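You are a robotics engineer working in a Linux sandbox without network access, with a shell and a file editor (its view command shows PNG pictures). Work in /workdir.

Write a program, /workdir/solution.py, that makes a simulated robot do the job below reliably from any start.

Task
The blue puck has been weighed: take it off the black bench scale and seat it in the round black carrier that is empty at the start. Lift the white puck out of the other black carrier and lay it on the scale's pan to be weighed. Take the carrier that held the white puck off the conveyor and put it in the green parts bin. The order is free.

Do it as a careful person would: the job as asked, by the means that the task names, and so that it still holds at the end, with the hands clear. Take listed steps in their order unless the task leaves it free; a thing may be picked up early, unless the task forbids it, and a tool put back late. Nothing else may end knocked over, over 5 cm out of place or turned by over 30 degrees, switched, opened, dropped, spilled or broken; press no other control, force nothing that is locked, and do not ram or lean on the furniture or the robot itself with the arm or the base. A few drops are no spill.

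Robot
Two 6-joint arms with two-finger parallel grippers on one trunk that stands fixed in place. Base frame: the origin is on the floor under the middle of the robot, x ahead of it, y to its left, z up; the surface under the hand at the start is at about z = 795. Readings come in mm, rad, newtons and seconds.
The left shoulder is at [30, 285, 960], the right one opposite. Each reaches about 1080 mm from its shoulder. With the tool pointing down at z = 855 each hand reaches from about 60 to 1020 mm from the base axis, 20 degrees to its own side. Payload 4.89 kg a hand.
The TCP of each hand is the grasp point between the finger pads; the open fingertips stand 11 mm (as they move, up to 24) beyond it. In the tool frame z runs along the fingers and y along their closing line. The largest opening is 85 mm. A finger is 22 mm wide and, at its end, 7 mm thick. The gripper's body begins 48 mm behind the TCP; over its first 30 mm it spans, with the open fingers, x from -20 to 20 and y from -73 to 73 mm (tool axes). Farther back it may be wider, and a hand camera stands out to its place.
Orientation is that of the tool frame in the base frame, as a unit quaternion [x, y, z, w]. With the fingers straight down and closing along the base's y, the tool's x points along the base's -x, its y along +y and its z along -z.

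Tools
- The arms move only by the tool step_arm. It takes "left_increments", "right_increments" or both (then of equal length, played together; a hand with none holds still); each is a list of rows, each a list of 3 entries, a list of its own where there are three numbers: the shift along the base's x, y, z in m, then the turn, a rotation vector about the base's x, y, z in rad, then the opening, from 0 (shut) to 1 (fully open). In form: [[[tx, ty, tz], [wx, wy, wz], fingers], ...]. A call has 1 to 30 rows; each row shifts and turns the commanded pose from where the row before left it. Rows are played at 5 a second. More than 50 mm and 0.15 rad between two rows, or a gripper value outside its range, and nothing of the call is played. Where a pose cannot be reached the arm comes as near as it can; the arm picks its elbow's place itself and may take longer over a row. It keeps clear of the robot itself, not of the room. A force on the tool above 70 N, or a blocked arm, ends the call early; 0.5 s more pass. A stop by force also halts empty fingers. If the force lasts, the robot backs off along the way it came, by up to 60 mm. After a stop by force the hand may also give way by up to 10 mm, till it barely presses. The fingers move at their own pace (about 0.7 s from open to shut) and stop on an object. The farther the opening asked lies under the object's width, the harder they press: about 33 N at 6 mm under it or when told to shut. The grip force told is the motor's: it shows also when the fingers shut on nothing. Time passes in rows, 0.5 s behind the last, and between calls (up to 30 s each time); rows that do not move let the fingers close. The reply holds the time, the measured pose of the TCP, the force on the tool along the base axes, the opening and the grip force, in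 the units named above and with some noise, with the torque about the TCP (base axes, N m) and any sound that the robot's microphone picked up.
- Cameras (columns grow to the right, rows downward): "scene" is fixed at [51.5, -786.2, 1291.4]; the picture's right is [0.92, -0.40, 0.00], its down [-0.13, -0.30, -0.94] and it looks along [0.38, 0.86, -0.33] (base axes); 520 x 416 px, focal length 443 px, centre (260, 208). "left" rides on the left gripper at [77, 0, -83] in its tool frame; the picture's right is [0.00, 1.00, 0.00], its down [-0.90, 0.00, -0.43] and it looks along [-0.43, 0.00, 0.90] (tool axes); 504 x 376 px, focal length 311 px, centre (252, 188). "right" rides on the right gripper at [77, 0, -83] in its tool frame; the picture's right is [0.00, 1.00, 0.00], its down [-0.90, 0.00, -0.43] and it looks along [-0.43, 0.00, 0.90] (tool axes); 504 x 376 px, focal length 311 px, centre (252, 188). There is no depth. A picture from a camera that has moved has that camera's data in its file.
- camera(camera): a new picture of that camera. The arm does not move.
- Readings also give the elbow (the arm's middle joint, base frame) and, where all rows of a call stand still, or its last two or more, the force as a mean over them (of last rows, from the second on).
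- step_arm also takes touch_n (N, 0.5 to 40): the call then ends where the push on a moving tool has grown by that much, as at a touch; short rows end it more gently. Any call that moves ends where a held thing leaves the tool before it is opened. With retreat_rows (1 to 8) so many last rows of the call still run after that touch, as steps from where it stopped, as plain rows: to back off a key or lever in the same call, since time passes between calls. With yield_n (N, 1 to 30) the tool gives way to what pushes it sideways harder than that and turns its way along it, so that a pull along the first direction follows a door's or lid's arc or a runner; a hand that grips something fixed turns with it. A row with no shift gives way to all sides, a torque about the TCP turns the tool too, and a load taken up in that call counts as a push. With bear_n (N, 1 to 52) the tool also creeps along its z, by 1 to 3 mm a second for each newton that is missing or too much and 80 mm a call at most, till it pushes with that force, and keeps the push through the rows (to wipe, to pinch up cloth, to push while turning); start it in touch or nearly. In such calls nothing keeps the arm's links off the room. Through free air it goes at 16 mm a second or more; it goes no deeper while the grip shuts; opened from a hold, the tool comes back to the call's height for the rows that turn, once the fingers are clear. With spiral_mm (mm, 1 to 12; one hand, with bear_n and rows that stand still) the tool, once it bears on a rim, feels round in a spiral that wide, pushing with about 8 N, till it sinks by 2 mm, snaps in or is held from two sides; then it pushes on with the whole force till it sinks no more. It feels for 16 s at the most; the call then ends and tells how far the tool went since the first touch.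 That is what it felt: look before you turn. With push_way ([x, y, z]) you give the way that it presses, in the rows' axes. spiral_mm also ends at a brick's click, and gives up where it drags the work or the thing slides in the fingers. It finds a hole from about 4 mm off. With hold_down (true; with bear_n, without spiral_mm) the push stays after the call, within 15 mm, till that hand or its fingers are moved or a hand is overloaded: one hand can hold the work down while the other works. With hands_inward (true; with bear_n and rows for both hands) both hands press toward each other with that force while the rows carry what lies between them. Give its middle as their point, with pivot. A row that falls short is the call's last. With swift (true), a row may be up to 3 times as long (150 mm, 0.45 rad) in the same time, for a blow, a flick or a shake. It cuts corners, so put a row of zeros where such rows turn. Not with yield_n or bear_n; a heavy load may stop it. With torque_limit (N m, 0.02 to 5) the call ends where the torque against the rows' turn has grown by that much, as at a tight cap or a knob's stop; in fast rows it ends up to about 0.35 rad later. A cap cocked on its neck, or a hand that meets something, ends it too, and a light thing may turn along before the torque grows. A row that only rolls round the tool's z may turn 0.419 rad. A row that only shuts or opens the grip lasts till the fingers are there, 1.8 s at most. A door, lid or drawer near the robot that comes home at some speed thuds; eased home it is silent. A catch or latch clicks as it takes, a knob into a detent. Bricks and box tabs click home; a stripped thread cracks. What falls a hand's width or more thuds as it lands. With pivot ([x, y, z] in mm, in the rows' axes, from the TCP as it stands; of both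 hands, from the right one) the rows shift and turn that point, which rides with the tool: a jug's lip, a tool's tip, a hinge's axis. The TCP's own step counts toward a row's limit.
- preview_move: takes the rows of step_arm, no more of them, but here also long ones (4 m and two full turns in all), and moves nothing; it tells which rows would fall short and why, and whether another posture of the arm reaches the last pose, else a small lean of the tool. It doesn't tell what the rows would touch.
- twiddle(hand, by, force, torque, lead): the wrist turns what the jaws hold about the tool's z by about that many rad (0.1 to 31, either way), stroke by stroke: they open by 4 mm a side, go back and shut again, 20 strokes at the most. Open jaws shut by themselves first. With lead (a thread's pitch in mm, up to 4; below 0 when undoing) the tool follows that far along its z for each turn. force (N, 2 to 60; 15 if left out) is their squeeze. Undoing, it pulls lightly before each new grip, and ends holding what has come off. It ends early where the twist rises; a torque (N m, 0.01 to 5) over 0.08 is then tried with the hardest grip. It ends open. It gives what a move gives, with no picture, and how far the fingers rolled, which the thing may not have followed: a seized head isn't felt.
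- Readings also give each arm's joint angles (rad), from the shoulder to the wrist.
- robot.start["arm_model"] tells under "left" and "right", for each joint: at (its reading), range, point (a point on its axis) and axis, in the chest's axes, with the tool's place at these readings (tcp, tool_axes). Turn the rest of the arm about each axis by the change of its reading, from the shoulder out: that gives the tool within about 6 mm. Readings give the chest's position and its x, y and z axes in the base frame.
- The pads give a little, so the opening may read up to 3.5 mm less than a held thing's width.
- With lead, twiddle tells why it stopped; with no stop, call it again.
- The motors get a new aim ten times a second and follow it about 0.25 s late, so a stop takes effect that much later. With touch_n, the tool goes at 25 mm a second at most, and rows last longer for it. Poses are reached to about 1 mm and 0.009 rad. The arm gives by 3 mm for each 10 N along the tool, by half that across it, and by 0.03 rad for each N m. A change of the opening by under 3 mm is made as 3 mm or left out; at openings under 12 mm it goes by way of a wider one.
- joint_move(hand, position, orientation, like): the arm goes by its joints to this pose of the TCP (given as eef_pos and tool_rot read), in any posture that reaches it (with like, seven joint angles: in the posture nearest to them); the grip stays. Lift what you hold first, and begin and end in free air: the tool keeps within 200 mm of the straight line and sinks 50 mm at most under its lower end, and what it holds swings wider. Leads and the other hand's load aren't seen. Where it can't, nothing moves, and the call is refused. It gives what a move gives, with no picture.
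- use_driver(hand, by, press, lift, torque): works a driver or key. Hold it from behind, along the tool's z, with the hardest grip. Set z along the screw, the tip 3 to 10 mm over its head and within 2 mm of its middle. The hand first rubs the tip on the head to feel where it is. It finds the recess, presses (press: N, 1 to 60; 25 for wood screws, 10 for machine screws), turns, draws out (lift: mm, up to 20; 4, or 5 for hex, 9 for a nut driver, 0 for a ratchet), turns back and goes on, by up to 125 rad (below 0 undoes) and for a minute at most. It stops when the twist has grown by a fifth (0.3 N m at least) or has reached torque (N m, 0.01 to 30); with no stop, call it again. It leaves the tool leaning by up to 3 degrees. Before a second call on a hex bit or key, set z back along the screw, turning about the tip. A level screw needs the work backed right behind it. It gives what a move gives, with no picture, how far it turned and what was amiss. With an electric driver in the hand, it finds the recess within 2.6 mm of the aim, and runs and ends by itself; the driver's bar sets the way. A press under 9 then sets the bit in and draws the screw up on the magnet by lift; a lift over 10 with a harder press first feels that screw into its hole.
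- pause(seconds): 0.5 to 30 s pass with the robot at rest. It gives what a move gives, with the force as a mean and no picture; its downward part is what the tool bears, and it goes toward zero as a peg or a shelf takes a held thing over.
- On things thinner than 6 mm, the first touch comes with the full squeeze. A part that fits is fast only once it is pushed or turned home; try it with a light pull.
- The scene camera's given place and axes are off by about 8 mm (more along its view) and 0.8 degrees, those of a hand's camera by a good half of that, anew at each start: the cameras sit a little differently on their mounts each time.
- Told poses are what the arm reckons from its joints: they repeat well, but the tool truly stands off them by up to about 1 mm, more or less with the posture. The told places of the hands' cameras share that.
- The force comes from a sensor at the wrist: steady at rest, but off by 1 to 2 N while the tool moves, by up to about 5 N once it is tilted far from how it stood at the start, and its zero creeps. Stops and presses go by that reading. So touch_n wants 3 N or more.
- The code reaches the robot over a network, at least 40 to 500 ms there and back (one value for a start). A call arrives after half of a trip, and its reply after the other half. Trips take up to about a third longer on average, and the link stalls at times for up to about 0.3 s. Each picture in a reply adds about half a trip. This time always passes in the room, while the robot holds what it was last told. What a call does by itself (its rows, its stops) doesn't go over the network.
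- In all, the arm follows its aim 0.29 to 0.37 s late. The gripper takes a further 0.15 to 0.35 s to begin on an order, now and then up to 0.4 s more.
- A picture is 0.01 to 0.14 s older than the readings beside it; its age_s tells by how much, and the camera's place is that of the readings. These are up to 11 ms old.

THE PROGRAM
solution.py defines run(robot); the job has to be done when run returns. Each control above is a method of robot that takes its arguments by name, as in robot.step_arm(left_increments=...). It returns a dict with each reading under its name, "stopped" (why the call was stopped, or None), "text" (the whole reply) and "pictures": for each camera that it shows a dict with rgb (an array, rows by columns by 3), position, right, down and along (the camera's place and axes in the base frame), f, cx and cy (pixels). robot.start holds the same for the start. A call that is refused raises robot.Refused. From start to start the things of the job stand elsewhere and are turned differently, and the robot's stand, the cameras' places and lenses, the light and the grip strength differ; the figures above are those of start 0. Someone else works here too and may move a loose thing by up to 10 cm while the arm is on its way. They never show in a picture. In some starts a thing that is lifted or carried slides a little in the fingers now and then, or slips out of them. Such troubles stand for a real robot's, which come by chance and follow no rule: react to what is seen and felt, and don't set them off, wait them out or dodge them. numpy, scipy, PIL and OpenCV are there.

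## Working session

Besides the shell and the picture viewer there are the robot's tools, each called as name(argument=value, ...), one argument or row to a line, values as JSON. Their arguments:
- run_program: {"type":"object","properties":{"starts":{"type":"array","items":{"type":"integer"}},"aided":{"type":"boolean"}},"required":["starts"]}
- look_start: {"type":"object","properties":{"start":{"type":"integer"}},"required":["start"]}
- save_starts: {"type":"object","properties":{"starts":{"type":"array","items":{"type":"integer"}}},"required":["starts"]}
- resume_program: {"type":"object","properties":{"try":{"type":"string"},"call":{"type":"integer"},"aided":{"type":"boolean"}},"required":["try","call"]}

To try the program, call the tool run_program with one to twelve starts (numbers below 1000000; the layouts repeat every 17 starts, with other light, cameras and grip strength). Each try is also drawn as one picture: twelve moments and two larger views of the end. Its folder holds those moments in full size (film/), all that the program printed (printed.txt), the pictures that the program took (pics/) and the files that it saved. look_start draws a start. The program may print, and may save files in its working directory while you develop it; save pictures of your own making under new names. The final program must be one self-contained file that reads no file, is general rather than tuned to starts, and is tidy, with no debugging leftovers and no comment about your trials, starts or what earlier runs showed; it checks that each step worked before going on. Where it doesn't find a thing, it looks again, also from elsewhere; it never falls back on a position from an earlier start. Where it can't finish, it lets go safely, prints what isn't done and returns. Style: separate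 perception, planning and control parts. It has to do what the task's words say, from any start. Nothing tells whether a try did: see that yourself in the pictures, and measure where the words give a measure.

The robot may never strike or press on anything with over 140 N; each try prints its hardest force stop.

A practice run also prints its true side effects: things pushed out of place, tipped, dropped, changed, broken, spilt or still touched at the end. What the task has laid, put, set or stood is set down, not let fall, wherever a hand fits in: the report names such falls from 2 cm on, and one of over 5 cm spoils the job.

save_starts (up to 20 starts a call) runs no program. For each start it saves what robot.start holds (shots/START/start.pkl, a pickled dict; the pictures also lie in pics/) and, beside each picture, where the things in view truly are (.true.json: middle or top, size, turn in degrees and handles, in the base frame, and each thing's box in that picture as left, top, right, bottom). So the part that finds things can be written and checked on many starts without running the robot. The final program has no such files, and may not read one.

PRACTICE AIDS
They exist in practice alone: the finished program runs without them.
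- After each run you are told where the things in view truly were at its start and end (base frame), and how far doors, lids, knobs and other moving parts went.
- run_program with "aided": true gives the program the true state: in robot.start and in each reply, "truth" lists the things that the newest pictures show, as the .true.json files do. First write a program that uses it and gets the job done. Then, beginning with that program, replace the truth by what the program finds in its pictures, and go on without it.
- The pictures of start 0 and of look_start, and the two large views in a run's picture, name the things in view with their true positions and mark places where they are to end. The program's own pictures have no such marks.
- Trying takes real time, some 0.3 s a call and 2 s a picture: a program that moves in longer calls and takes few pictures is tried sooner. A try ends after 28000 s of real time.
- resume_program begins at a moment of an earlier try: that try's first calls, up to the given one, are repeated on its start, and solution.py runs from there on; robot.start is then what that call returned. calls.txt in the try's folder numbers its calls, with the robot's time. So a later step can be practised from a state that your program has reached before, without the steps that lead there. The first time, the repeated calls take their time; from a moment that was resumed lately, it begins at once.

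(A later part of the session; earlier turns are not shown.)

```bash
cd /workdir; sed -n 145,190p src/1_perception.py; cat src/2_room.py src/3_planning.py
```

```text
    for reach in (first, first, max(3.0, first // 2), 3.0, 2.0, 2.0):
        pixels, normals, shown = outline(values)
        if shown.sum() < 16:
            return values, 0.0
        moved = [outline(values + step)[0] - pixels for step in np.diag(spread * 1e-3)]
        jacobian = np.column_stack([np.sum(m * normals, axis=1)[shown] * 1e3 for m in moved])
        offsets, steepness = steepest(*edge_slopes(image, pixels[shown], normals[shown], reach))
        clear = np.clip(steepness / max(0.5 * np.median(steepness), 2.0), 0, 1) ** 2
        step = np.zeros(len(values))
        for width in (reach, reach / 2, reach / 4, reach / 4):
            weights = clear / (1 + ((offsets - jacobian @ step) / width) ** 2) ** 2
            step = np.linalg.solve(jacobian.T * weights @ jacobian + np.eye(len(values)),
                                   jacobian.T * weights @ offsets - (values - start) / spread)
        values = values + step * spread
    pixels, normals = pixels[shown], normals[shown]
    along = edge_slopes(image, pixels, normals[:, ::-1] * [1, -1], 0.0)[1][:, 1]
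    on_edge = np.abs(offsets - jacobian @ step) < 1.0
    return values, float(np.mean(on_edge & (steepness > 1.5) & (np.abs(along) < 0.3 * steepness)))


def prism_outline(view, top, bottom):
    """Both face loops of a flat body in the picture; shown are the points that bound it."""
    loops = [view.project(top), view.project(bottom)]
    normals = []
    for loop in loops:
        across = unit(np.roll(loop, -1, axis=0) - np.roll(loop, 1, axis=0))[:, ::-1] * [1, -1]
        normals.append(across * np.sign(np.sum(across * (loop - loop.mean(axis=0)))))
    top_bounds = np.sum((loops[0] - loops[1]) * normals[0], axis=1) >= 0
    pixels = np.vstack(loops)
    return pixels, np.vstack(normals), np.concatenate([top_bounds, ~top_bounds]) & view.shows(pixels)


def match_outline(slopes, points, normals):
    """For each cell, how well the slopes around it fall outward across this outline."""
    size = int(np.abs(points).max()) + 2
    kernel = np.zeros((2 * size + 1, 2 * size + 1, 2), np.float32)
    cells = np.round(points).astype(int) + size
    np.add.at(kernel, (cells[:, 1], cells[:, 0]), -normals / len(points))
    return sum(cv2.filter2D(slopes[..., k], -1, kernel[..., k], borderType=cv2.BORDER_CONSTANT)
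               for k in (0, 1))


# ---- The camera's true place on the hand ----------------------------------------------

# Edges of an open finger pad, from the middle of its inner tip edge (tool axes, y outward):
# one end, the other end, and the way in which the picture gets darker.

# ---- What is known of the room --------------------------------------------------------

BLUE, WHITE, SEAT, SPARE = "blue puck", "white puck", "carrier on the table", "conveyor's carrier"
SCALE, BIN = "scale", "bin"
KINDS = {BLUE: BLUE_PUCK, WHITE: WHITE_PUCK, SEAT: CARRIER, SPARE: CARRIER}


class Room:
    """Where each thing was last seen: a Disc for pucks and carriers, a frame for scale and bin."""

    def __init__(self):
        self.things = {}
        self.fallen = set()      # names of discs that slipped and have not been set down since
        self.conveyor = None

    def place_of(self, name):
        thing = self.things[name]
        return thing.top if name in KINDS else thing.origin + UP * (60 if name == BIN else SCALE_HEIGHT)

    def spot(self, view, name):
        """Look for a thing in a picture and note it; returns whether it was found."""
        if name == SCALE:
            found = find_scale(view)
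        elif name == BIN:
            found = find_bin(view, self.things.get(BIN))
        else:
            found = self.spot_disc(view, name)
        if found is not None:
            self.things[name] = found
            if name == WHITE and self.conveyor is None:
                self.note_conveyor()
        return found is not None

    def spot_disc(self, view, name):
        """The disc, sought first where it was and then all over the picture; or None."""
        refit = fit_on_table if name == SEAT else fit_lying
        if name in self.things:
            disc = refit(view, self.things[name], slack=9)
            if is_convincing(view, disc, least_shown=0.3) and self.may_be(name, disc):
                return disc
        on_bench, on_belt = (TABLE_Z, TABLE_Z + 25), (BELT_Z, BELT_Z + 12)
        levels = [on_bench, on_belt] if name in (WHITE, SPARE) else [on_bench]
        discs = [disc for level in levels for disc in find_discs(view, KINDS[name], *level)
                 if self.may_be(name, disc)]
        if not discs and name in self.fallen:
            if name == SPARE:
                return find_leaning(view, self.things[BIN])
            discs = [disc for disc in find_standing(view, KINDS[name]) if self.may_be(name, disc)]
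        return refit(view, max(discs, key=lambda disc: disc.support), slack=4) if discs else None

    def may_be(self, name, disc):
        """Whether the named thing could lie where this disc was seen."""
        if name == SPARE and SEAT in self.things:
            if flat_distance(disc.centre, self.things[SEAT].centre) < CARRIER.radius:
                return False
        if self.conveyor is None:
            return name != WHITE or is_on_conveyor(disc)
        if any(Block(self.conveyor, ranges).distance(disc.top) < -5 for ranges in CONVEYOR_PARTS):
            return False
        depth = self.conveyor.to_inner(disc.centre)[0]
        return depth > -140 if is_on_conveyor(disc) else depth < -40

    def note_conveyor(self):
        """The white puck starts at the conveyor's stopping place, in its carrier."""
        x, y, _ = self.things[WHITE].centre
        self.conveyor = on_table(x, y, 0.0)
        self.things[SPARE] = Disc(CARRIER, np.array([x, y, BELT_Z + CARRIER.height / 2]), UP)

    def note_fall(self, name, disc):
        """Expect a disc that was dropped to lie on what was under it."""
        over_belt = self.conveyor is not None and self.conveyor.to_inner(disc.centre)[0] > -110
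        z = (BELT_Z if over_belt else TABLE_Z) + disc.kind.height / 2
        self.things[name] = Disc(disc.kind, np.array([*disc.centre[:2], z]), UP)
        self.fallen.add(name)

    def note_push(self, name, shift):
        """Expect a disc that was slid or tipped over by shift to lie flat on the table."""
        disc = self.things[name]
        self.things[name] = Disc(disc.kind, disc.foot + shift + disc.kind.height / 2 * UP, UP)

    def obstacles(self, without=()):
        blocks = [Block(on_table(0, 0, 0), ((-2000, 2000), (-2000, 2000), (-100, 0)))]
        if self.conveyor is not None:
            blocks += [Block(self.conveyor, ranges) for ranges in CONVEYOR_PARTS]
        return blocks + self.loose_things(without)

    def loose_things(self, without=()):
        things = [self.things[name] for name in KINDS if name in self.things and name not in without]
        if BIN in self.things:
            things += [Block(self.things[BIN], slab) for slab in bin_slabs()]
        if SCALE in self.things:
            x, y = SCALE_LENGTH / 2, SCALE_WIDTH / 2
            things.append(Block(self.things[SCALE], ((-x, x), (-y, y), (0, SCALE_HEIGHT))))
        return things

    def depth_under_conveyor(self, points):
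        """How far the points reach in under the conveyor; below zero if they stay short of it."""
        if self.conveyor is None:
            return -np.inf
        depths = self.conveyor.to_inner(points)[:, 0] - FRAME_FRONT
        return np.max(depths, where=points[:, 2] < BELT_Z - 45, initial=-np.inf)

    def open_side(self, name, place):
        """The level direction from which a thing at this place shows best; zero if it does from above."""
        if self.depth_under_conveyor(place[None]) > -20:
            return -heading(0)
        disc = self.things.get(name)
        leans_there = name == SPARE and disc and disc.stands and flat_distance(disc.centre, place) < 20
        return heading(bearing(disc.normal)) if leans_there else np.zeros(3)

    def overhang(self, place):
        """How far a place at the belt's height lies out beyond the part of it that surely bears."""
        if self.conveyor is None or place[2] < BELT_Z:
            return 0.0
        return max(0.0, BELT_FRONT - self.conveyor.to_inner(place)[0])

    def table_places(self):
        return self.conveyor.to_outer(box_corners(*(np.arange(*span, 25) for span in TABLE_AREA), [0]))

    def pan_middle(self):
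        return self.things[SCALE].to_outer([PAN_OFFSET, 0, SCALE_HEIGHT])

    def lies_on_pan(self, puck):
        offset = (puck.centre - self.pan_middle()) @ self.things[SCALE].axes
        return (abs(offset[:2]).max() < PAN_HALF_WIDTH - puck.kind.radius - 8 and puck.tilt < 0.08
                and abs(offset[2] - puck.kind.height / 2) < 6)

    def lies_in_bin(self, disc):
        inner = self.things[BIN].to_inner(disc.centre)
        return bool(np.all(abs(inner[:2]) < [BIN_LENGTH / 2, BIN_WIDTH / 2]) and inner[2] < BIN_FRONT_HEIGHT)


def is_on_conveyor(disc):
    return disc.lowest > BELT_Z - 45


def is_seated(view, puck, carrier):
    """Whether the puck lies in the carrier's recess; caught on the rim it is off centre and juts up."""
    puck = fit_disc(view, puck, slack=3, tilt_slack=0.05, sunk=RECESS_DEPTH)
    view.hide_disc(puck)
    carrier = fit_on_table(view, carrier, slack=4)
    jut = puck.corners[:, 2].max() - (carrier.top[2] - RECESS_DEPTH + puck.kind.height)
    return carrier.support > 0.6 and flat_distance(puck.centre, carrier.centre) + jut < 4.5


# ======================================================================================
# Planning
# ======================================================================================

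HOVER = 34.0             # height over a grasp or a setting place from which the last look is taken
ROUTE_MARGIN, END_MARGIN = 20.0, 5.0
FINGERTIP_RISE = 6.5     # fingertips end this far above a puck's foot, clear of a carrier's rim
PINCH_OPENING, PINCH_RADIUS, RIM_WIDTH = 25.0, 44.0, 12.0
AMPLE_ROOM = 110.0       # around a disc's middle, for any grasp
LONGEST_DRAG, TOPPLING_DRAG = 70.0, 50.0
OVERTURN_LENGTH = 130.0  # how far on a carrier comes to lie when it is turned over
YAWS = np.radians(np.arange(-135, 136, 15))
LEANS = np.radians([0, 12, 22, 32, 42, -15, -30, -45])
OUTLINE_SPACING = BIN_WALL - 2.5
WRIST_OUTLINE = np.vstack([box_edges(*link, OUTLINE_SPACING) for link in WRIST_LINKS])


def tool_axes(yaw, lean=0.0):
    """Fingers down and closing level; they lean toward the heading yaw, the camera is behind."""
    return turn(UP * yaw) @ turn([0, -lean, 0]) @ np.diag([-1.0, 1.0, -1.0])


def tool_yaw(pose):
    return float(np.arctan2(-pose.axes[0, 1], pose.axes[1, 1]))


def sweep(start, goal, step=np.inf, turn_step=np.inf, least_count=1):
    """Poses along the straight way to the goal; the wrist does not turn through its far side."""
    yaws = tool_yaw(start), tool_yaw(goal)
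    first, last = (turn(-UP * yaw) @ pose.axes for yaw, pose in zip(yaws, (start, goal)))
    tipping, shift = turn_vector(last @ first.T), goal.origin - start.origin
    angle = np.hypot(yaws[1] - yaws[0], np.linalg.norm(tipping))
    count = int(np.ceil(max(np.linalg.norm(shift) / step, angle / turn_step, least_count)))
    return [Pose(start.origin + share * shift,
                 turn(UP * np.interp(share, (0, 1), yaws)) @ turn(share * tipping) @ first)
            for share in np.arange(1, count + 1) / count]


def lift_off(pose):
    return [pose.shifted((HOVER + 10) * UP)]


@lru_cache(maxsize=None)
def hand_points(opening):
    """Points that outline the hand, in the tool frame; all but the pads are made a little larger."""
    half, tip = opening / 2, fingertip_reach(opening)
    knuckle = max(66, half + 35)
    boxes = [((-22, 22), (-knuckle, knuckle), (-85, -45)),       # knuckles
             ((-40, 40), (-40, 40), (-142, -78)),                # body
             ((-50, 50), (-50, 50), (-200, -138)),               # wrist
             ((40, 97), (-17, 17), (-116, -78)),                 # camera
             ((-59, -35), (-24, 24), (-122, -79))]               # connector
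    finger = [(PAD_HALF_WIDTH, PAD_THICKNESS, (tip - 15, tip)),
              (12, 15, (tip - 35, tip - 13)),
              (18, 32, (-45, tip - 37))]
    boxes += [((-x, x), (side * half, side * (half + thickness)), zs)
              for side in (-1, 1) for x, thickness, zs in finger]
    return np.vstack([box_edges(*box, OUTLINE_SPACING) for box in boxes])


def body_points(opening, load=None):
    """The hand's points together with those of the disc that it holds."""
    hand = hand_points(round(opening))
    return hand if load is None else np.vstack([hand, load.corners])


def wrist_points(pose, side):
    """Points that outline the links between hand and forearm, which hang low when the hand leans."""
    origin = pose.advanced(-WRIST_BACK).origin
    reach = origin[:2] - np.multiply(ARM_AXIS, (1, side))
    outward = heading(bearing(reach) + side * np.arccos(max(-1, -WRIST_INSET / np.linalg.norm(reach))))
    backward = side * unit(np.cross(outward, pose.axes[:, 2]))
    axes = np.column_stack([backward, outward, np.cross(backward, outward)])
    return Pose(origin, axes).to_outer(WRIST_OUTLINE)


def clearances(poses, body, obstacles):
    """For each pose and obstacle, the least distance between the body and the obstacle."""
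    points = np.array([pose.to_outer(body) for pose in poses])
    return np.column_stack([obstacle.distance(points).min(axis=1) for obstacle in obstacles])


def rank_poses(options, body, obstacles):
    """Of (pose, cost) options, the poses that touch nothing; cheap and roomy ones first."""
    if not options:
        return []
    poses, costs = zip(*options)
    gaps = clearances(poses, body, obstacles)
    costs = np.array(costs) + np.sum(np.clip(1 - gaps / 12, 0, None) ** 2, axis=1) * 4
    return [poses[i] for i in np.argsort(costs, kind="stable") if gaps[i].min() > -1.0]


class Terrain:
    """A floor plan of how high the obstacles stand, as they are and widened by the route margins."""
    CELL, CORNER, SIZE = 2.5, np.array([-400.0, -1200.0]), 960

    def __init__(self, obstacles):
        plan = np.zeros((self.SIZE, self.SIZE), np.float32)
        for corners in sorted((thing.corners for thing in obstacles), key=lambda points: points[:, 2].max()):
            cv2.fillConvexPoly(plan, cv2.convexHull(self.cells(corners)), corners[:, 2].max())
        sizes = [2 * round(margin / self.CELL) + 1 for margin in (0, END_MARGIN, ROUTE_MARGIN)]
        self.plans = np.array([cv2.dilate(plan, cv2.getStructuringElement(cv2.MORPH_ELLIPSE, (size, size)))
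                               for size in sizes])

    def cells(self, points):
        return np.round((points[..., :2] - self.CORNER) / self.CELL).astype(np.int32)

    def height(self, points, plan=0):
        cells = np.clip(self.cells(points), 0, self.SIZE - 1)
        return self.plans[plan, cells[..., 1], cells[..., 0]]

    def covers(self, points):
        return bool(np.any(self.height(points) > points[:, 2] + 1))

    def safe_heights(self, places, poses, outline):
        """For rows of places, the lowest heights at which an arm passes, outlined as at the poses.

        Close to the first and the last pose it may pass nearer to things, since it has to be there.
        """
        offsets = np.array([outline(pose) - pose.origin for pose in poses], np.float32)
        from_ends = [np.linalg.norm((places - poses[i].origin)[..., :2], axis=-1) for i in (0, -1)]
        plans = np.where(np.minimum(*from_ends) < 30, 1, 2)
        ground = self.height(places[..., None, :] + offsets, plans[..., None])
        return np.max(ground - offsets[..., 2], axis=-1) + ROUTE_MARGIN


def plan_route(start, goal, outline, terrain):
    """Waypoints for an empty hand that rise no higher than the things on the way demand."""
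    poses = [start, *sweep(start, goal, 15, 0.15)]
    z = terrain.safe_heights(np.array([pose.origin for pose in poses]), poses, outline).max()
    z = max(z, min(start.origin[2], goal.origin[2]))
    return [pose.at_height(z) for pose in (start, goal) if pose.origin[2] < z] + [goal]


def plan_carries(start, goal, outline, load, terrain, loose_things):
    """A few routes for a held disc, with one bend and as low as may be; the safest first.

    A route is the safer the less far the disc would fall from it, above all near other things.
    """
    leg, steps = 20, np.arange(-210, 211, 30)
    poses = [start, *sweep(start, goal, least_count=2 * leg)]
    bends = poses[leg].origin + np.vstack([np.zeros(3), box_corners(steps, steps, [0])])
    places = np.hstack([np.linspace(start.origin, bends, leg, endpoint=False, axis=1),
                        np.linspace(bends, goal.origin, leg + 1, axis=1)])
    rises = np.ceil((terrain.safe_heights(places, poses, outline) - goal.origin[2] - 3) / 6) * 6
    rises[:, -1] = np.maximum(rises[:, -1], 0)
    rises[:, 0] = np.maximum(rises[:, 0], min(start.origin[2] - goal.origin[2], 0))
    rises = np.minimum(np.maximum.accumulate(rises, 1), np.maximum.accumulate(rises[:, ::-1], 1)[:, ::-1])
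    routes = np.repeat(places, 2, axis=1)
    routes[:, 1:-1, 2] = goal.origin[2] + np.repeat(np.maximum(rises[:, :-1], rises[:, 1:]), 2, axis=1)

    centres = (routes[:, :-1] + routes[:, 1:]) / 2 + poses[leg].axes @ load.centre
    falls = centres[..., 2] - load.kind.height / 2 - terrain.height(centres)
    gaps = np.min([thing.distance(centres * [1, 1, 0] + UP * TABLE_Z) for thing in loose_things], axis=0)
    risks = 25 + falls + 10 * np.clip(1 - gaps / 60, 0, 1) * np.maximum(falls - 30, 0)
    costs = np.sum(risks * np.linalg.norm(np.diff(routes, axis=1), axis=-1), axis=1)

    def corners(route):
        at_step = abs(np.diff(route[:, 2])) > 0.5
        return [Pose(route[i], poses[i // 2].axes) for i in range(1, len(route) - 1)
                if at_step[i - 1] or at_step[i] or i == 2 * leg] + [goal]

    return [corners(route) for route in routes[[*np.argsort(costs)[:2], 0]]]


def look_pose(target, distance, mount, axes):
    """The tool pose that shows the target in the upper part of the picture, clear of the fingers."""
    return Pose(target - axes @ mount.to_outer(distance * unit(np.array([0, -0.19, 1]))), axes)


def look_poses(target, distance, mount, open_side):
    """(pose, cost) options for looking at the target from above, slanting from its open side if any."""
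    turns = product(np.radians([0, 45, -45, 90, -90]), np.radians([0, 12, 25, -15]))
    poses = [look_pose(target, distance, mount, tool_axes(*angles)) for angles in turns]
    return [(pose, order - 100 * unit((pose @ mount).origin - target) @ open_side)
            for order, pose in enumerate(poses)]


def side_poses(target, side, mount):
    """Poses that show the target from the left (side 1) or the right (-1), out of the other arm's way."""
    return [look_pose(target, distance, mount, tool_axes(-side * yaw, lean))
            for distance, yaw, lean in product((600, 520), (1.57, 1.1), (0.5, 0.35))]


def puck_grasps(puck):
    """(pose, cost) options for taking a puck across its diameter.

    One that stands on its rim is taken at a slant, so that the opposite slant lays it flat.
    """
    ways = product([puck.normal], YAWS, LEANS)
    if puck.stands:
        ways = [(face, bearing(-face), -np.pi / 4) for face in (puck.normal, -puck.normal)]
    options = []
    for face, yaw, lean in ways:
        frame = Pose(puck.centre - face * puck.kind.height / 2, turn_between(UP, face))
        axes = tool_axes(yaw, lean)
        tip = heading(yaw) * 5 * np.tan(lean) + UP * (FINGERTIP_RISE + 10 * abs(np.sin(lean)))
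        tcp = tip - axes[:, 2] * fingertip_reach(2 * puck.kind.radius)
        options.append((frame @ Pose(tcp, axes), abs(yaw) + 0.8 * abs(lean)))
    return options


def rim_pinches(carrier):
    """(pose, cost) options for taking a carrier by its rim, one fingertip on the recess floor."""
    frame = Pose(carrier.top - carrier.normal * RECESS_DEPTH, turn_between(UP, carrier.normal))
    options = []
    for yaw, lean, side in () if carrier.stands else product(YAWS, LEANS, (1, -1)):
        axes = tool_axes(yaw, lean)
        tip = side * PINCH_RADIUS * axes[:, 1] + 9 * (UP * abs(np.sin(lean)) - heading(yaw) * np.sin(lean))
        tcp = tip - axes[:, 2] * fingertip_reach(PINCH_OPENING)
        options.append((frame @ Pose(tcp, axes), 0.2 * abs(yaw) + 0.5 * side * axes[0, 1] + 5 * abs(lean)))
    return options


@dataclass(frozen=True)
class Grip:
    """A way of holding a disc."""
    grasps: Callable         # where the fingers may come down
    opening: float           # of the fingers before and after the hold
    width: float             # of the part between them
    probe: float = 0.0       # how much deeper they feel for the floor under them


ACROSS = Grip(puck_grasps, FULL_OPENING, 2 * BLUE_PUCK.radius)
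BY_RIM = Grip(rim_pinches, PINCH_OPENING, RIM_WIDTH, probe=4.0)


def setting_pose(load, foot, yaw, tipping=(0.0, 0.0)):
    """The tool pose at which the held disc rests over foot, level but for the tipping."""
    axes = turn(UP * yaw) @ turn([*tipping, 0]) @ turn_between(tool_axes(0) @ load.normal, UP) @ tool_axes(0)
    held = load.carried_by(Pose(np.zeros(3), axes))
    return Pose(foot - [held.centre[0], held.centre[1], held.lowest], axes)


def level_settings(load, foot, present_yaw):
    """(pose, cost) options for setting the held disc down level."""
    return [(setting_pose(load, foot, yaw), abs(yaw - present_yaw) + 0.5 * abs(yaw))
            for yaw in (present_yaw, *YAWS)]


def bin_settings(load, bin_frame, present_yaw):
    """(pose, cost) options in the bin; tipping the far edge down lifts the camera over the wall."""
    yaws = (bin_frame.yaw + np.arange(4) * np.pi / 2 + np.pi) % (2 * np.pi) - np.pi
    ahead, leftward = unit((tool_axes(0) @ load.centre)[:2])
    options = []
    for yaw, along, pitch, roll in product(yaws[abs(yaws) < YAWS[-1] + 0.1], (-30, -15, 0, 15, 30),
                                           np.radians([9, 13, 17]), np.radians([0, 4, 8])):
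        foot = bin_frame.to_outer([along, 0, BIN_FLOOR]) + (4 + 4 * ahead) * heading(yaw)
        pose = setting_pose(load, foot, yaw, (-leftward * pitch, ahead * pitch + roll))
        options.append((pose, 0.1 * abs(yaw - present_yaw) + 0.1 * abs(yaw) + 3 * pitch + 4 * roll))
    return options


def room_around(places, obstacles):
    """How far places on the table, which is the first obstacle, lie from what is beside or over them."""
    return np.min([obstacle.distance(places + UP * height)
                   for obstacle, height in product(obstacles[1:], (10, 120))], axis=0)


def table_settings(load, present, places, obstacles):
    """(pose, cost) options for putting the held disc aside at one of these places on the table."""
    room = room_around(places, obstacles)
    return [(setting_pose(load, foot, 0.0), flat_distance(foot, present.origin) / 100)
            for foot in places[room > min(load.kind.radius + 25, room.max() - 1)]]


def slides_freely(disc, places, obstacles):
    """For each place on the table, whether the disc gets there in a straight line."""
    room = room_around(np.linspace(disc.foot, places, 20, axis=1), obstacles)
    return np.all(room > np.minimum(room[:, :1] - 1, disc.kind.radius + 4), axis=1) & disc.is_on_table


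def way_out(disc, places, obstacles):
    """A short shift that slides a disc along the table toward a much roomier one of the places, or None."""
    here, there = (np.minimum(room_around(spots, obstacles), AMPLE_ROOM) for spots in (disc.foot, places))
    free = slides_freely(disc, places, obstacles) & (there > here + 20)
    if not free.any():
        return None
    shifts = places[free] - disc.foot
    shift = shifts[np.argmin(np.linalg.norm(shifts, axis=1) - 2 * there[free])]
    return unit(shift) * min(np.linalg.norm(shift), LONGEST_DRAG)


def way_down(disc, obstacles):
    """The shift of a standing disc's crest that topples it to its roomier side."""
    shifts = np.outer([1, -1], TOPPLING_DRAG * heading(bearing(disc.normal)))
    return shifts[np.argmax(room_around(disc.foot + shifts, obstacles))]


def top_touches(disc, shift):
    """(pose, cost) options for resting the shut fingertips on a disc in order to drag it by shift."""
    top, span, to_corner = disc.top, disc.kind.radius, PAD_HALF_WIDTH
    if disc.stands:
        top, span, to_corner = max(disc.circle(span, 0), key=lambda point: point[2]), 18.0, 0.0
    options = []
    for yaw, lean, share in product(YAWS, LEANS, (0.3, 0.5, 0.7)):
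        axes = tool_axes(yaw, lean)
        tcp = top + share * span * unit(shift) - axes @ [to_corner * np.sign(lean), 0, fingertip_reach(0)]
        options.append((Pose(tcp, axes), abs(yaw) + abs(lean) + share))
    return options


def overturning_touches(carrier, places, obstacles):
    """(pose, cost) options for turning over a carrier that lies upside down, toward one of the places.

    It is wider than the open jaws: one fingertip lies against its wall, the other rests on its top.
    """
    options, slant = [], 0.08
    for yaw, side in product(YAWS, (1, -1)) if carrier.tilt < 0.05 else ():
        way = side * heading(yaw + np.pi / 2)
        landing = carrier.foot + OVERTURN_LENGTH * way[None]
        if np.linalg.norm(places - landing, axis=1).min() < 25 and slides_freely(carrier, landing, obstacles):
            wall = carrier.top - (CARRIER.radius + 0.5) * way - slant * FULL_OPENING * UP
            for lean in LEANS[:3]:
                axes = turn(slant * np.cross(way, UP)) @ tool_axes(yaw, lean)
                corner = fingertip(-side, FULL_OPENING) + [PAD_HALF_WIDTH * np.sign(lean), 0, 0]
                options.append((Pose(wall - axes @ corner, axes), abs(yaw) + 5 * lean))
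    return options


class Overturn:
    """The way of the hand that turns a carrier over its far edge, from one of those touches.

    The hand first rolls up with the carrier. Then the closing fingers stand it steep enough for
    its foot not to slide, and the fingertip on its wall draws it over the top.
    """
    ROLL, LAST_TILT, LAST_OPENING = np.radians(60), np.radians(100), 23.0

    def __init__(self, touch):
        side = -np.sign(touch.axes[2, 1])
        self.way = heading(bearing(-side * touch.axes[:, 1]))
        across, tip = np.cross(UP, self.way), touch.to_outer(fingertip(side, FULL_OPENING))
        foot = np.array([*tip[:2], TABLE_Z]) + 2 * CARRIER.radius * self.way

        def pose_at(tilt, opening):
            axes = turn(min(tilt, self.ROLL) * across) @ touch.axes
            return Pose(foot + turn(tilt * across) @ (tip - foot) - axes @ fingertip(side, opening), axes)

        self.rolling = [pose_at(tilt, FULL_OPENING) for tilt in np.linspace(0, self.ROLL, 19)]
        self.openings = np.geomspace(FULL_OPENING, self.LAST_OPENING, 23)
        self.closing = list(map(pose_at, np.linspace(self.ROLL, self.LAST_TILT, 23), self.openings))
        self.end = self.closing[-1].shifted(TOPPLING_DRAG * self.way)

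    @property
    def waypoints(self):
        return [*self.rolling[3::3], *self.closing[11::11], self.end, self.end.advanced(-HOVER)]

    def is_clear(self, obstacles):
        stages = (self.waypoints[:7], FULL_OPENING), (self.waypoints[7:], self.LAST_OPENING + 12)
        return all(clearances(poses, body_points(opening), obstacles).min() > -1 for poses, opening in stages)
```

```bash
cd /workdir; cat src/4_control.py src/5_job.py
```

```text
# ======================================================================================
# Control
# ======================================================================================

FREE_STEP, CARRY_STEP, DRAG_STEP, FEEL_STEP = 45.0, 30.0, 7.0, 3.0      # mm a row
TOUCH_FORCE, LIGHT_FORCE, PIN_FORCE = 4.0, 11.0, 42.0                    # N


class Setback(Exception):
    """Something did not go as planned; the step may be tried again."""


class Blocked(Setback):
    """The fingers met something before they got down to the grasp."""


class Slipped(Setback):
    """The held thing has left the fingers."""


def rows_along(poses, openings):
    """The rows from each pose to the next, with the opening or openings to be asked at the poses."""
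    openings = np.broadcast_to(openings, len(poses)) / FULL_OPENING
    return [[((b.origin - a.origin) / 1000).tolist(), turn_vector(b.axes @ a.axes.T).tolist(), float(opening)]
            for a, b, opening in zip(poses, poses[1:], openings[1:])]


class Arm:
    """One arm, with its gripper and camera. load is the held disc, in the tool frame."""

    def __init__(self, robot, name):
        self.robot, self.name = robot, name
        self.side = 1 if name == "left" else -1
        self.load, self.load_name, self.load_width, self.grip = None, None, 0.0, None
        self.opening_asked = FULL_OPENING
        self.take_readings(robot.start)
        picture = robot.start["pictures"][name]
        self.mount = self.told_mount = self.pose.inverse() @ camera_pose(picture)
        self.calibration_views = [View(picture, self.pose, self.told_mount, self.opening)]

    def take_readings(self, reply):
        """Note pose and opening, and check that the load is still held; returns why the call stopped."""
        self.pose = Pose(np.array(reply[f"{self.name}_eef_pos"], float),
                         Rotation.from_quat(reply[f"{self.name}_tool_rot"]).as_matrix())
        self.opening = float(reply[f"{self.name}_opening"])
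        stopped = reply["stopped"] or ""
        if self.load is not None and ("left the tool" in stopped or self.opening < self.load_width - 5):
            raise Slipped(f"the {self.load_name} slipped out of the fingers")
        return stopped

    def body(self):
        return body_points(self.opening, self.load)

    def outline(self, pose):
        """Points of the hand, its load and the wrist in the base frame, were the tool at this pose."""
        return np.vstack([pose.to_outer(self.body()), wrist_points(pose, self.side)])

    def rows(self, waypoints, step, turn_step):
        """Rows that lead through the waypoints, each at most step long and turning by turn_step."""
        poses = [self.pose]
        for waypoint in waypoints:
            poses += sweep(poses[-1], waypoint, step, turn_step)
        return rows_along(poses, self.opening_asked)

    def reaches(self, waypoints):
        try:
            reply = self.robot.preview_move(**{f"{self.name}_increments": self.rows(waypoints, 150, 0.6)})
        except self.robot.Refused:
            return False
        return "every row is in reach" in reply["text"]

    def play(self, rows, **options):
        """Play rows and return why they were stopped, if they were."""
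        for first in range(0, len(rows), 30):
            try:
                reply = self.robot.step_arm(**{f"{self.name}_increments": rows[first:first + 30]}, **options)
            except self.robot.Refused as refusal:
                raise Setback(f"a move was refused: {refusal}") from refusal
            stopped = self.take_readings(reply)
            if stopped:
                break
        return stopped

    def move(self, *waypoints, step=None):
        step = step or (FREE_STEP if self.load is None else CARRY_STEP)
        stopped = self.play(self.rows(waypoints, step, 0.12))
        if stopped or np.linalg.norm(self.pose.origin - waypoints[-1].origin) > 15:
            raise Setback(f"the {self.name} hand did not arrive: {stopped or 'out of reach'}")

    def feel(self, goal, step=FEEL_STEP):
        """Move slowly toward the goal until something is touched; returns whether it was."""
        return bool(self.play(self.rows([goal], step, 0.05), touch_n=TOUCH_FORCE))

    def bear_down(self, rows, force):
        """Play rows while the tool keeps pressing down."""
        self.play(rows, bear_n=force, push_way=(-UP).tolist())

    def set_opening(self, opening):
        self.opening_asked = min(opening, FULL_OPENING)
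        self.play(self.rows([self.pose], FREE_STEP, 0.12))

    def take(self, name, disc, grip, grasp):
        """Come down to the grasp, shut the fingers, and check that they hold what they should."""
        self.move(grasp.advanced(-HOVER))
        self.feel(grasp.advanced(grip.probe))
        if grasp.to_inner(self.pose.origin)[2] < -2.5:
            raise Blocked(f"the fingers met something on their way down to the {name}")
        if grip.probe:
            self.move(self.pose.shifted(0.5 * UP))
        self.set_opening(0.0)
        if abs(self.opening - grip.width) > 4.5:
            raise Setback(f"the fingers missed the {name}")
        held = disc.carried_by(self.pose.inverse())
        self.load, self.load_name = replace(held, normal=-np.sign(held.normal[2]) * held.normal), name
        self.load_width, self.grip = self.opening, grip

    def rest_on(self, touch):
        """Bring the fingertips down on what lies at this pose."""
        self.move(touch.advanced(-HOVER))
        if not self.feel(touch.advanced(9)):
            raise Setback("the fingertips found nothing to rest on")
        if touch.to_inner(self.pose.origin)[2] < -9:
            raise Setback("the fingertips met something on their way down")

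    def drag(self, shift, force):
        """Draw what the fingertips rest on along by shift, and lift off."""
        self.bear_down(self.rows([self.pose] * 4 + [self.pose.shifted(shift)], DRAG_STEP, 0.05), force)
        self.play(self.rows([self.pose.advanced(-HOVER)], DRAG_STEP, 0.05))

    def overturn(self, turning):
        """Turn over the carrier that the fingers rest on; pinned down, it bears their squeeze."""
        start, rolled, squeeze = turning.rolling[0], turning.rolling[-1], FULL_OPENING - 5
        rolling = (rows_along([start] * 6, FULL_OPENING)
                   + rows_along([start] * 6 + turning.rolling, squeeze))
        closing = (rows_along([rolled] * 6, squeeze)
                   + rows_along(turning.closing, np.minimum(turning.openings, squeeze)))
        for rows, force, end in (rolling, PIN_FORCE, rolled), (closing, LIGHT_FORCE, turning.closing[-1]):
            self.bear_down(rows, force)
            self.opening_asked = min(self.opening + 4, FULL_OPENING)
            if self.pose.origin[2] < end.origin[2] - 12:
                raise Setback("the carrier did not rise with the fingers")
        self.drag(TOPPLING_DRAG * turning.way, LIGHT_FORCE)

    def let_go(self, opening):
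        """Open the fingers; returns the disc that they held, in the base frame."""
        disc, self.load = self.load.carried_by(self.pose), None
        self.set_opening(opening)
        return disc

    def look(self):
        """A new view, taken at rest. The first ones calibrate the camera; a held disc is measured anew."""
        self.take_readings(self.robot.pause(seconds=0.5))
        picture = self.robot.camera(camera=self.name)["pictures"][self.name]
        if len(self.calibration_views) < 3 and self.opening > FULL_OPENING - 1:
            views = self.calibration_views
            views.append(View(picture, self.pose, self.told_mount, self.opening))
            self.mount = calibrate_mount(views[-1], np.mean([view.brightness for view in views], axis=0))
        view = View(picture, self.pose, self.mount, self.opening)
        if self.load is not None:
            held = fit_held(view, self.load.carried_by(self.pose))
            if held is not None:
                self.load = held.carried_by(self.pose.inverse())
            view.hide_disc(self.load.carried_by(self.pose))
        return view


# ======================================================================================
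# The job
# ======================================================================================

ROUNDS, ATTEMPTS, APPROACHES, DRAGS = 3, 8, 5, 3
SEAT_NUDGES = [np.zeros(3)] * 3 + [2.2 * heading(angle) for angle in np.radians([0, 120, 240, 60, 180, 300])]
FAR_LOOK, BELT_LOOK = 480.0, 380.0
CLOSE_LOOK = {BLUE: 170.0, WHITE: 290.0, SEAT: 250.0, SPARE: 290.0, SCALE: 380.0, BIN: 430.0}
GRIPS = {BLUE: ACROSS, WHITE: ACROSS, SPARE: BY_RIM}
BENCH_PLACES = [np.array([x, y, TABLE_Z]) for x, y in
                [(420, -220), (400, 270), (620, 50), (280, -350), (620, -400), (620, 400), (280, 50),
                 (300, 480), (450, -620)]]
BELT_PLACES = [np.array([x, y, BELT_Z]) for x, y in [(830, 160), (830, -120), (830, 420)]]


class Impasse(Setback):
    """A setback after which the same step would fail in the same way."""


class Job:
    """Ties perception, planning and control together; one arm works while the other is parked."""

    def __init__(self, robot):
        self.robot = robot
        self.left, self.right = Arm(robot, "left"), Arm(robot, "right")
        self.room = Room()
        self.parked = set()
        self.spare_is_upside_down = False
        self.picks = 0

    # ---- Getting about ----------------------------------------------------------------

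    def other(self, arm):
        return self.right if arm is self.left else self.left

    def arms_for(self, name, place):
        """Both arms, first the one that suits this thing at this place."""
        boundary = 130 if name in (BLUE, SEAT) else -200
        return (self.left, self.right) if place[1] > boundary else (self.right, self.left)

    def travel(self, arm, poses, back=0.0, rise=0.0, onward=lift_off):
        """Go to the first pose from which the hand can also go its way onward; returns it, or None.

        The hand stops short of it: by back along the fingers, and by rise above.
        """
        depth = self.room.depth_under_conveyor(arm.pose.to_outer(arm.body()))
        if depth > 0:
            arm.move(arm.pose.shifted(-depth * heading(0)), step=15)
        without = [] if arm.load is None else [arm.load_name]
        terrain = Terrain(self.room.obstacles(without))

        def wrist_is_clear(pose):
            return not any(terrain.covers(wrist_points(step, arm.side)) for step in (pose, *onward(pose)))

        for pose in islice(filter(wrist_is_clear, poses), 16):
            goal = pose.advanced(-back).shifted(rise * UP)
            if terrain.covers(arm.outline(goal)):
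                continue
            if arm.load is None:
                routes = [plan_route(arm.pose, goal, arm.outline, terrain)]
            else:
                loose_things = self.room.loose_things(without)
                routes = plan_carries(arm.pose, goal, arm.outline, arm.load, terrain, loose_things)
            for route in routes:
                if arm.reaches([*route, pose, *onward(pose)]):
                    self.parked.discard(arm)
                    arm.move(*route)
                    return pose
        return None

    def use(self, arm):
        """The arm, once the other one has made way."""
        self.park(self.other(arm))
        return arm

    def park(self, arm):
        """Take the arm to its own side, with its camera on the scale."""
        if arm not in self.parked and SCALE in self.room.things:
            if self.travel(arm, side_poses(self.room.place_of(SCALE), arm.side, arm.mount)) is None:
                raise Impasse(f"the {arm.name} hand cannot make way")
            self.parked.add(arm)

    # ---- Looking ----------------------------------------------------------------------

    def look_at(self, name, target, distance):
        """A view of the place where a thing may be, or None if no hand gets there."""
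        open_side = self.room.open_side(name, target)
        for arm in self.arms_for(name, target):
            poses = rank_poses(look_poses(target, distance, arm.mount, open_side), body_points(FULL_OPENING),
                               self.room.obstacles())
            if self.travel(self.use(arm), poses) is not None:
                if arm.opening_asked < FULL_OPENING:
                    arm.set_opening(FULL_OPENING)
                return arm.look()
        return None

    def locate(self, name):
        """Find a thing, first where it is expected; returns a close view of it."""
        room, close = self.room, CLOSE_LOOK[name]
        places = BENCH_PLACES + (BELT_PLACES if name in (WHITE, SPARE) else [])
        looks = []
        if name in room.things:
            expected = room.place_of(name)
            places = sorted(places, key=lambda place: np.linalg.norm(place - expected))
            looks = [(expected, close), (expected, FAR_LOOK)]
        elif name == WHITE:
            places = BELT_PLACES
        looks += [(place, FAR_LOOK if place[2] < BELT_Z else BELT_LOOK) for place in places]
        for target, distance in looks:
            for _ in range(3):
                view = self.look_at(name, target, distance)
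                if view is None or not room.spot(view, name):
                    break
                if distance == close and flat_distance(room.place_of(name), target) < 45:
                    return view
                target, distance = room.place_of(name), close
        raise Impasse(f"the {name} is nowhere to be seen")

    def watch_scale(self, arm):
        """Let a parked arm find the scale, from elsewhere if need be; returns whether it did."""
        others = iter(side_poses(self.room.place_of(SCALE), arm.side, arm.mount)[1:])
        while not self.room.spot(arm.look(), SCALE):
            if self.travel(arm, others) is None:
                return False
        return True

    def survey(self):
        """Get to know where everything stands, from afar where that is enough."""
        for place, names in zip(BENCH_PLACES, [(BLUE, SEAT, SCALE), (BIN,)]):
            view = self.look_at(names[0], place, FAR_LOOK)
            for name in names if view else ():
                self.room.spot(view, name)
        for name in (SCALE, BIN, WHITE, SEAT):
            if name == BIN or name not in self.room.things:
                self.locate(name)

    # ---- Picking up and setting down --------------------------------------------------

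    def hover_over(self, name, poses, opening, onward=lift_off):
        """Bring a hand with this opening over one of the poses at a disc; returns arm and pose, or None."""
        disc = self.room.things[name]
        for arm in self.arms_for(name, disc.centre) if poses else ():
            if arm.opening_asked != opening:
                arm.set_opening(opening)
            pose = self.travel(self.use(arm), poses, back=HOVER, onward=onward)
            if pose is not None:
                return arm, pose
        return None

    def hover_to_pick(self, name):
        grip = GRIPS[name]
        options = [(pose, cost + self.room.overhang(pose.origin) / 10)
                   for pose, cost in grip.grasps(self.room.things[name])]
        grasps = rank_poses(options, body_points(grip.opening), self.room.obstacles(without=[name]))
        return self.hover_over(name, grasps, grip.opening)

    def hover_to_overturn(self, name):
        obstacles = self.room.obstacles(without=[name])
        options = overturning_touches(self.room.things[name], self.room.table_places(), obstacles)
        touches = [touch for touch in rank_poses(options, body_points(FULL_OPENING), obstacles)
                   if Overturn(touch).is_clear(obstacles)]
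        return self.hover_over(name, touches, FULL_OPENING, onward=lambda touch: Overturn(touch).waypoints)

    def hover_to_drag(self, name, shift):
        def onward(touch):
            return sweep(touch, touch.shifted(shift), 20)

        obstacles, hand = self.room.obstacles(without=[name]), body_points(0)
        touches = [touch for touch in rank_poses(top_touches(self.room.things[name], shift), hand, obstacles)
                   if clearances(onward(touch), hand, obstacles).min() > -1]
        return self.hover_over(name, touches, 0.0, onward)

    def draw_out(self, name):
        """Topple a disc that stands, or slide one that lies into the open; returns whether that was tried."""
        if self.room.things[name].stands:
            self.locate(name)
        disc, obstacles = self.room.things[name], self.room.obstacles(without=[name])
        places = self.room.table_places()
        shift = way_down(disc, obstacles) if disc.stands else way_out(disc, places, obstacles)
        if shift is None or (hovering := self.hover_to_drag(name, shift)) is None:
            return False
        arm, touch = hovering
        arm.rest_on(touch)
        arm.drag(shift, LIGHT_FORCE if disc.stands else PIN_FORCE)
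        self.room.note_push(name, shift)
        self.locate(name)
        return True

    def approach(self, name, hover):
        """Hover over a disc until two looks agree on its place, making room first if need be.

        Returns the arm and the pose to which it is to come down.
        """
        confirmed, drags = False, iter(range(DRAGS, -1, -1))
        for _ in range(APPROACHES):
            while (hovering := hover(name)) is None:
                if not (next(drags) and self.draw_out(name)):
                    raise Impasse(f"no hand can get at the {name}")
            (arm, pose), expected = hovering, self.room.things[name]
            if self.room.spot(arm.look(), name) or confirmed:
                if self.room.things[name].is_near(expected):
                    return arm, pose.shifted(self.room.things[name].centre - expected.centre)
            else:
                self.locate(name)
                confirmed = self.room.things[name].is_near(expected)
        raise Setback(f"the {name} does not stay where it was seen")

    def pick(self, name):
        """Take a disc up; returns the arm that holds it."""
        arm, grasp = self.approach(name, self.hover_to_pick)
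        self.picks += 1
        arm.take(name, self.room.things[name], GRIPS[name], grasp)
        arm.move(arm.pose.shifted(ROUTE_MARGIN * UP), step=10)
        return arm

    def pick_spare(self):
        """Take the carrier up. If the fingers find no recess, it is turned over before the next try."""
        if self.spare_is_upside_down:
            self.spare_is_upside_down = False
            self.turn_over(SPARE)
        try:
            return self.pick(SPARE)
        except Blocked:
            self.spare_is_upside_down = self.room.things[SPARE].is_on_table
            raise

    def turn_over(self, name):
        arm, touch = self.approach(name, self.hover_to_overturn)
        turning = Overturn(touch)
        arm.rest_on(touch)
        arm.overturn(turning)
        self.room.note_push(name, OVERTURN_LENGTH * turning.way)
        self.locate(name)

    def hover_to_set(self, arm, options, height):
        """Bring the held disc over the best of these setting poses; returns that pose."""
        obstacles = self.room.obstacles(without=[arm.load_name] + [SEAT] * (arm.load_name == BLUE))
        body = np.vstack([arm.body(), body_points(arm.grip.opening)])
        ranked = rank_poses([(pose.shifted(2 * UP), cost) for pose, cost in options], body, obstacles)
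        pose = self.travel(arm, [pose.shifted(-2 * UP) for pose in ranked], rise=height)
        if pose is None:
            raise Setback(f"there is no room to set the {arm.load_name} down")
        return pose

    def set_down(self, arm, pose):
        """Lower the held disc until it rests at about this pose, and let go.

        A carrier, held off its middle, may turn in the fingers before it pushes back.
        """
        yields = arm.load.kind is CARRIER
        touched = arm.feel(pose.shifted((-4 if yields else -9) * UP), step=5)
        if not (touched or yields) or arm.pose.origin[2] > pose.origin[2] + 15:
            raise Setback(f"the {arm.load_name} did not come to rest where it should")
        self.release(arm)

    def release(self, arm):
        """Let go of a disc that rests, and draw the fingers clear of it."""
        name = arm.load_name
        self.room.things[name] = arm.let_go(arm.grip.opening)
        self.room.fallen.discard(name)
        arm.move(arm.pose.shifted(HOVER * UP), step=15)

    def put_aside(self, arm):
        """Set the held disc down on a free part of the table, or else on what is under it."""
        try:
            obstacles = self.room.obstacles(without=[arm.load_name])
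            options = table_settings(arm.load, arm.pose, self.room.table_places(), obstacles)
            self.set_down(arm, self.hover_to_set(arm, options, ROUTE_MARGIN))
        except Slipped:
            raise
        except Setback:
            arm.feel(arm.pose.shifted((TABLE_Z - 9 - arm.load.carried_by(arm.pose).lowest) * UP), step=5)
            self.release(arm)

    def recover(self, setback):
        """After a setback, leave both hands empty."""
        print(f"Setback: {setback}.")
        for arm in (self.left, self.right):
            try:
                if arm.load is not None and not isinstance(setback, Slipped):
                    self.put_aside(arm)
                elif arm.load is not None:
                    self.room.note_fall(arm.load_name, arm.let_go(arm.load_width + 9))
                    self.robot.pause(seconds=1.0)
                elif arm not in self.parked:
                    if arm.opening_asked == 0:
                        arm.set_opening(arm.opening + 14)
                    arm.move(arm.pose.shifted(ROUTE_MARGIN * UP))
            except Slipped as slip:
                self.recover(slip)
            except Setback as trouble:
                print(f"Setback: {trouble}.")

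    # ---- The three steps, each with its check -----------------------------------------

    def blue_is_seated(self):
        self.locate(SEAT)
        view = self.locate(BLUE)
        puck, seat = self.room.things[BLUE], self.room.things[SEAT]
        return (flat_distance(puck.centre, seat.centre) < 20 and is_seated(view, puck, seat)
                and BLUE not in self.room.fallen)

    def seat_blue(self):
        room = self.room
        arm = self.pick(BLUE)
        for nudge in SEAT_NUDGES:
            expected = room.things[SEAT]
            options = level_settings(arm.load, expected.top - RECESS_DEPTH * UP, tool_yaw(arm.pose))
            self.hover_to_set(arm, options, HOVER)
            if not room.spot(arm.look(), SEAT):
                raise Setback(f"the {SEAT} is not where it was")
            if room.things[SEAT].is_near(expected) and self.lower_into_seat(arm, nudge):
                return self.release(arm)
        raise Setback(f"the {BLUE} does not go into the carrier")

    def lower_into_seat(self, arm, nudge):
        """Lower the puck until it touches; returns whether it got down to the floor of the recess."""
        floor = self.room.things[SEAT].foot + (CARRIER.height - RECESS_DEPTH) * UP
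        seated = setting_pose(arm.load, floor + nudge, tool_yaw(arm.pose))
        over_rim = seated.shifted((RECESS_DEPTH + 4) * UP)
        if not arm.feel(over_rim, step=5) and flat_distance(arm.pose.origin, over_rim.origin) > 0.3:
            arm.move(over_rim)
        return arm.feel(seated.shifted(-5 * UP)) and arm.pose.origin[2] < seated.origin[2] + 2.2

    def white_is_on_pan(self):
        self.locate(WHITE)
        if WHITE in self.room.fallen or is_on_conveyor(self.room.things[WHITE]):
            return False
        self.locate(SCALE)
        return self.room.lies_on_pan(self.room.things[WHITE])

    def lay_white(self):
        room = self.room
        if BLUE in room.things and flat_distance(room.things[BLUE].centre, room.pan_middle()) < 100:
            raise Impasse("the pan is not free")
        arm = self.pick(WHITE)
        for _ in range(APPROACHES):
            expected = room.pan_middle()
            options = level_settings(arm.load, expected, tool_yaw(arm.pose))
            pose = self.hover_to_set(arm, options, ROUTE_MARGIN)
            if not self.watch_scale(self.other(arm)):
                raise Setback(f"the {SCALE} is not where it was")
            if flat_distance(room.pan_middle(), expected) < 14:
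                arm.look()
                return self.set_down(arm, setting_pose(arm.load, expected, tool_yaw(pose)))
        raise Setback(f"the {SCALE} does not stay where it was seen")

    def spare_is_in_bin(self):
        try:
            self.locate(SPARE)
        except Impasse:
            if shows_black_in_bin(self.locate(BIN), self.room.things[BIN]):
                return True
            raise
        if is_on_conveyor(self.room.things[SPARE]):
            return False
        self.locate(BIN)
        return self.room.lies_in_bin(self.room.things[SPARE])

    def bin_spare(self):
        room = self.room
        arm = self.pick_spare()
        for _ in range(APPROACHES):
            expected, load = room.things[BIN], arm.load
            options = bin_settings(load, expected, tool_yaw(arm.pose))
            pose = self.hover_to_set(arm, options, BIN_HEIGHT + ROUTE_MARGIN)
            if not room.spot(arm.look(), BIN):
                raise Setback(f"the {BIN} is not where it was")
            ends = [[BIN_LENGTH / 2, 0, 0], [-BIN_LENGTH / 2, 0, 0]]
            shift = abs(room.things[BIN].to_outer(ends) - expected.to_outer(ends)).max()
            if shift < 6 and arm.load.is_near(load):
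                return self.set_down(arm, pose)
        raise Setback(f"the {BIN} does not stay where it was seen")

    # ---- The whole --------------------------------------------------------------------

    def see_through(self, check, act):
        """Act until the check holds; returns whether it does."""
        for attempt in range(ATTEMPTS + 1):
            try:
                if check():
                    return True
                if attempt < ATTEMPTS:
                    act()
            except Setback as setback:
                self.recover(setback)
                if isinstance(setback, Impasse):
                    break
        return False

    def work(self):
        """Do the steps, then go over them again until a round needs no work. Returns what is undone."""
        steps = {"seating the blue puck in the carrier": (self.blue_is_seated, self.seat_blue),
                 "laying the white puck on the scale's pan": (self.white_is_on_pan, self.lay_white),
                 "putting the conveyor's carrier in the bin": (self.spare_is_in_bin, self.bin_spare)}
        undone = list(steps)
        try:
            self.survey()
            for _ in range(ROUNDS):
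                picks = self.picks
                undone = [title for title, step in steps.items() if not self.see_through(*step)]
                if self.picks == picks:
                    break
            for arm in (self.left, self.right):
                self.park(arm)
        except Setback as setback:
            self.recover(setback)
        return undone


def run(robot):
    undone = Job(robot).work()
    print("Not done: " + "; ".join(undone) + "." if undone else "All three steps are done.")
```

```bash
cd /workdir; cat build.sh; cat dev/res.sh; cat dev/b_109.txt; cat dev/b_49.txt; dev/res.sh 846 214 < dev/b_109.txt; python3 -m py_compile solution.py && echo ok; tail -30 solution.py
```

```text
#!/bin/sh
# build.sh [dev]: concatenates src into solution.py
cd /workdir && cat src/[0-8]*.py > solution.py && if [ "$1" = dev ]; then cat dev/wrap.py >> solution.py; fi && python3 -m py_compile solution.py && wc -l solution.py
#!/bin/sh
# res.sh Wx Wy < body : dev build whose run resumes with a known conveyor anchor; body uses job, room
cd /workdir; ./build.sh dev >/dev/null
printf '\n\ndef run(robot):\n  try:\n    job = Job(_Proxy(robot).resumed()); room = job.room; room.conveyor = on_table(%s, %s, 0)\n' $1 $2 >> solution.py
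sed 's/^/    /' >> solution.py
printf '  except Exception: print(_tb.format_exc()[-900:])\n' >> solution.py
python3 -m py_compile solution.py
room.things[BIN] = on_table(396, 380, np.radians(-92.6)); room.things[SCALE] = on_table(520, -35, 0)
room.things[SEAT] = Disc(CARRIER, np.array([484, -203, 801.5]), UP)
room.things[BLUE] = Disc(BLUE_PUCK, np.array([484, -203, 812.5]), UP)
room.things[WHITE] = Disc(WHITE_PUCK, np.array([538, -35, 822.5]), UP)
room.note_fall(SPARE, Disc(CARRIER, np.array([630, 372, 900.]), UP))
job.parked.add(job.right)
job.survey = lambda: None
print(job.work())
room.things[BIN] = on_table(416.9, 152.2, np.radians(16.7)); room.things[SCALE] = on_table(571, -135, 0)
room.things[SEAT] = Disc(CARRIER, np.array([370, -190, 801.5]), UP)
room.things[BLUE] = Disc(BLUE_PUCK, np.array([370, -190, 812.5]), UP)
room.things[WHITE] = Disc(WHITE_PUCK, np.array([589, -136, 822.5]), UP)
room.note_fall(SPARE, Disc(CARRIER, np.array([772, 92, 900.]), UP))
job.parked.add(job.right)
job.survey = lambda: None
print(job.work())
ok
_look = Arm.look
def _look2(s):
    v = _look(s); P = s.robot
    _pk.dump(dict(picture=v.picture, tool=(v.tool.origin, v.tool.axes), mount=(s.mount.origin, s.mount.axes), opening=v.opening, truth=P.truth, hand=s.name, hidden=np.packbits(v.hidden)), open(f'v{P.n:03d}.pkl', 'wb'))
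    _L(P.calls, 'PIC', P.n, s.name, _r(s.pose.origin, 1), ('held ' + _d(s.load)) if s.load is not None else '', '|', ' '.join(f"{t['name'].replace('puck carrier','K').replace('parts bin','bin').replace('bench scale','S')}{_r(t.get('centre', t.get('top')))}{t.get('tilt') or ''}" for t in P.truth if t['name'] in ('puck', 'puck carrier', 'carrier', 'parts bin', 'bench scale')))
    P.n += 1
    return v
Arm.look = _look2
_spot = Room.spot
def _spot2(s, v, name):
    t = _tm.process_time(); ok = _spot(s, v, name); _L('   spot', name, _d(s.things[name]) if ok else None, f'{_tm.process_time()-t:.1f}s'); return ok
Room.spot = _spot2
_run = run
def run(robot):
    try: _run(_Proxy(robot))
    except Exception: print(_tb.format_exc()[-900:])


def run(robot):
  try:
    job = Job(_Proxy(robot).resumed()); room = job.room; room.conveyor = on_table(846, 214, 0)
    room.things[BIN] = on_table(396, 380, np.radians(-92.6)); room.things[SCALE] = on_table(520, -35, 0)
    room.things[SEAT] = Disc(CARRIER, np.array([484, -203, 801.5]), UP)
    room.things[BLUE] = Disc(BLUE_PUCK, np.array([484, -203, 812.5]), UP)
    room.things[WHITE] = Disc(WHITE_PUCK, np.array([538, -35, 822.5]), UP)
    room.note_fall(SPARE, Disc(CARRIER, np.array([630, 372, 900.]), UP))
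    job.parked.add(job.right)
    job.survey = lambda: None
    print(job.work())
  except Exception: print(_tb.format_exc()[-900:])
```

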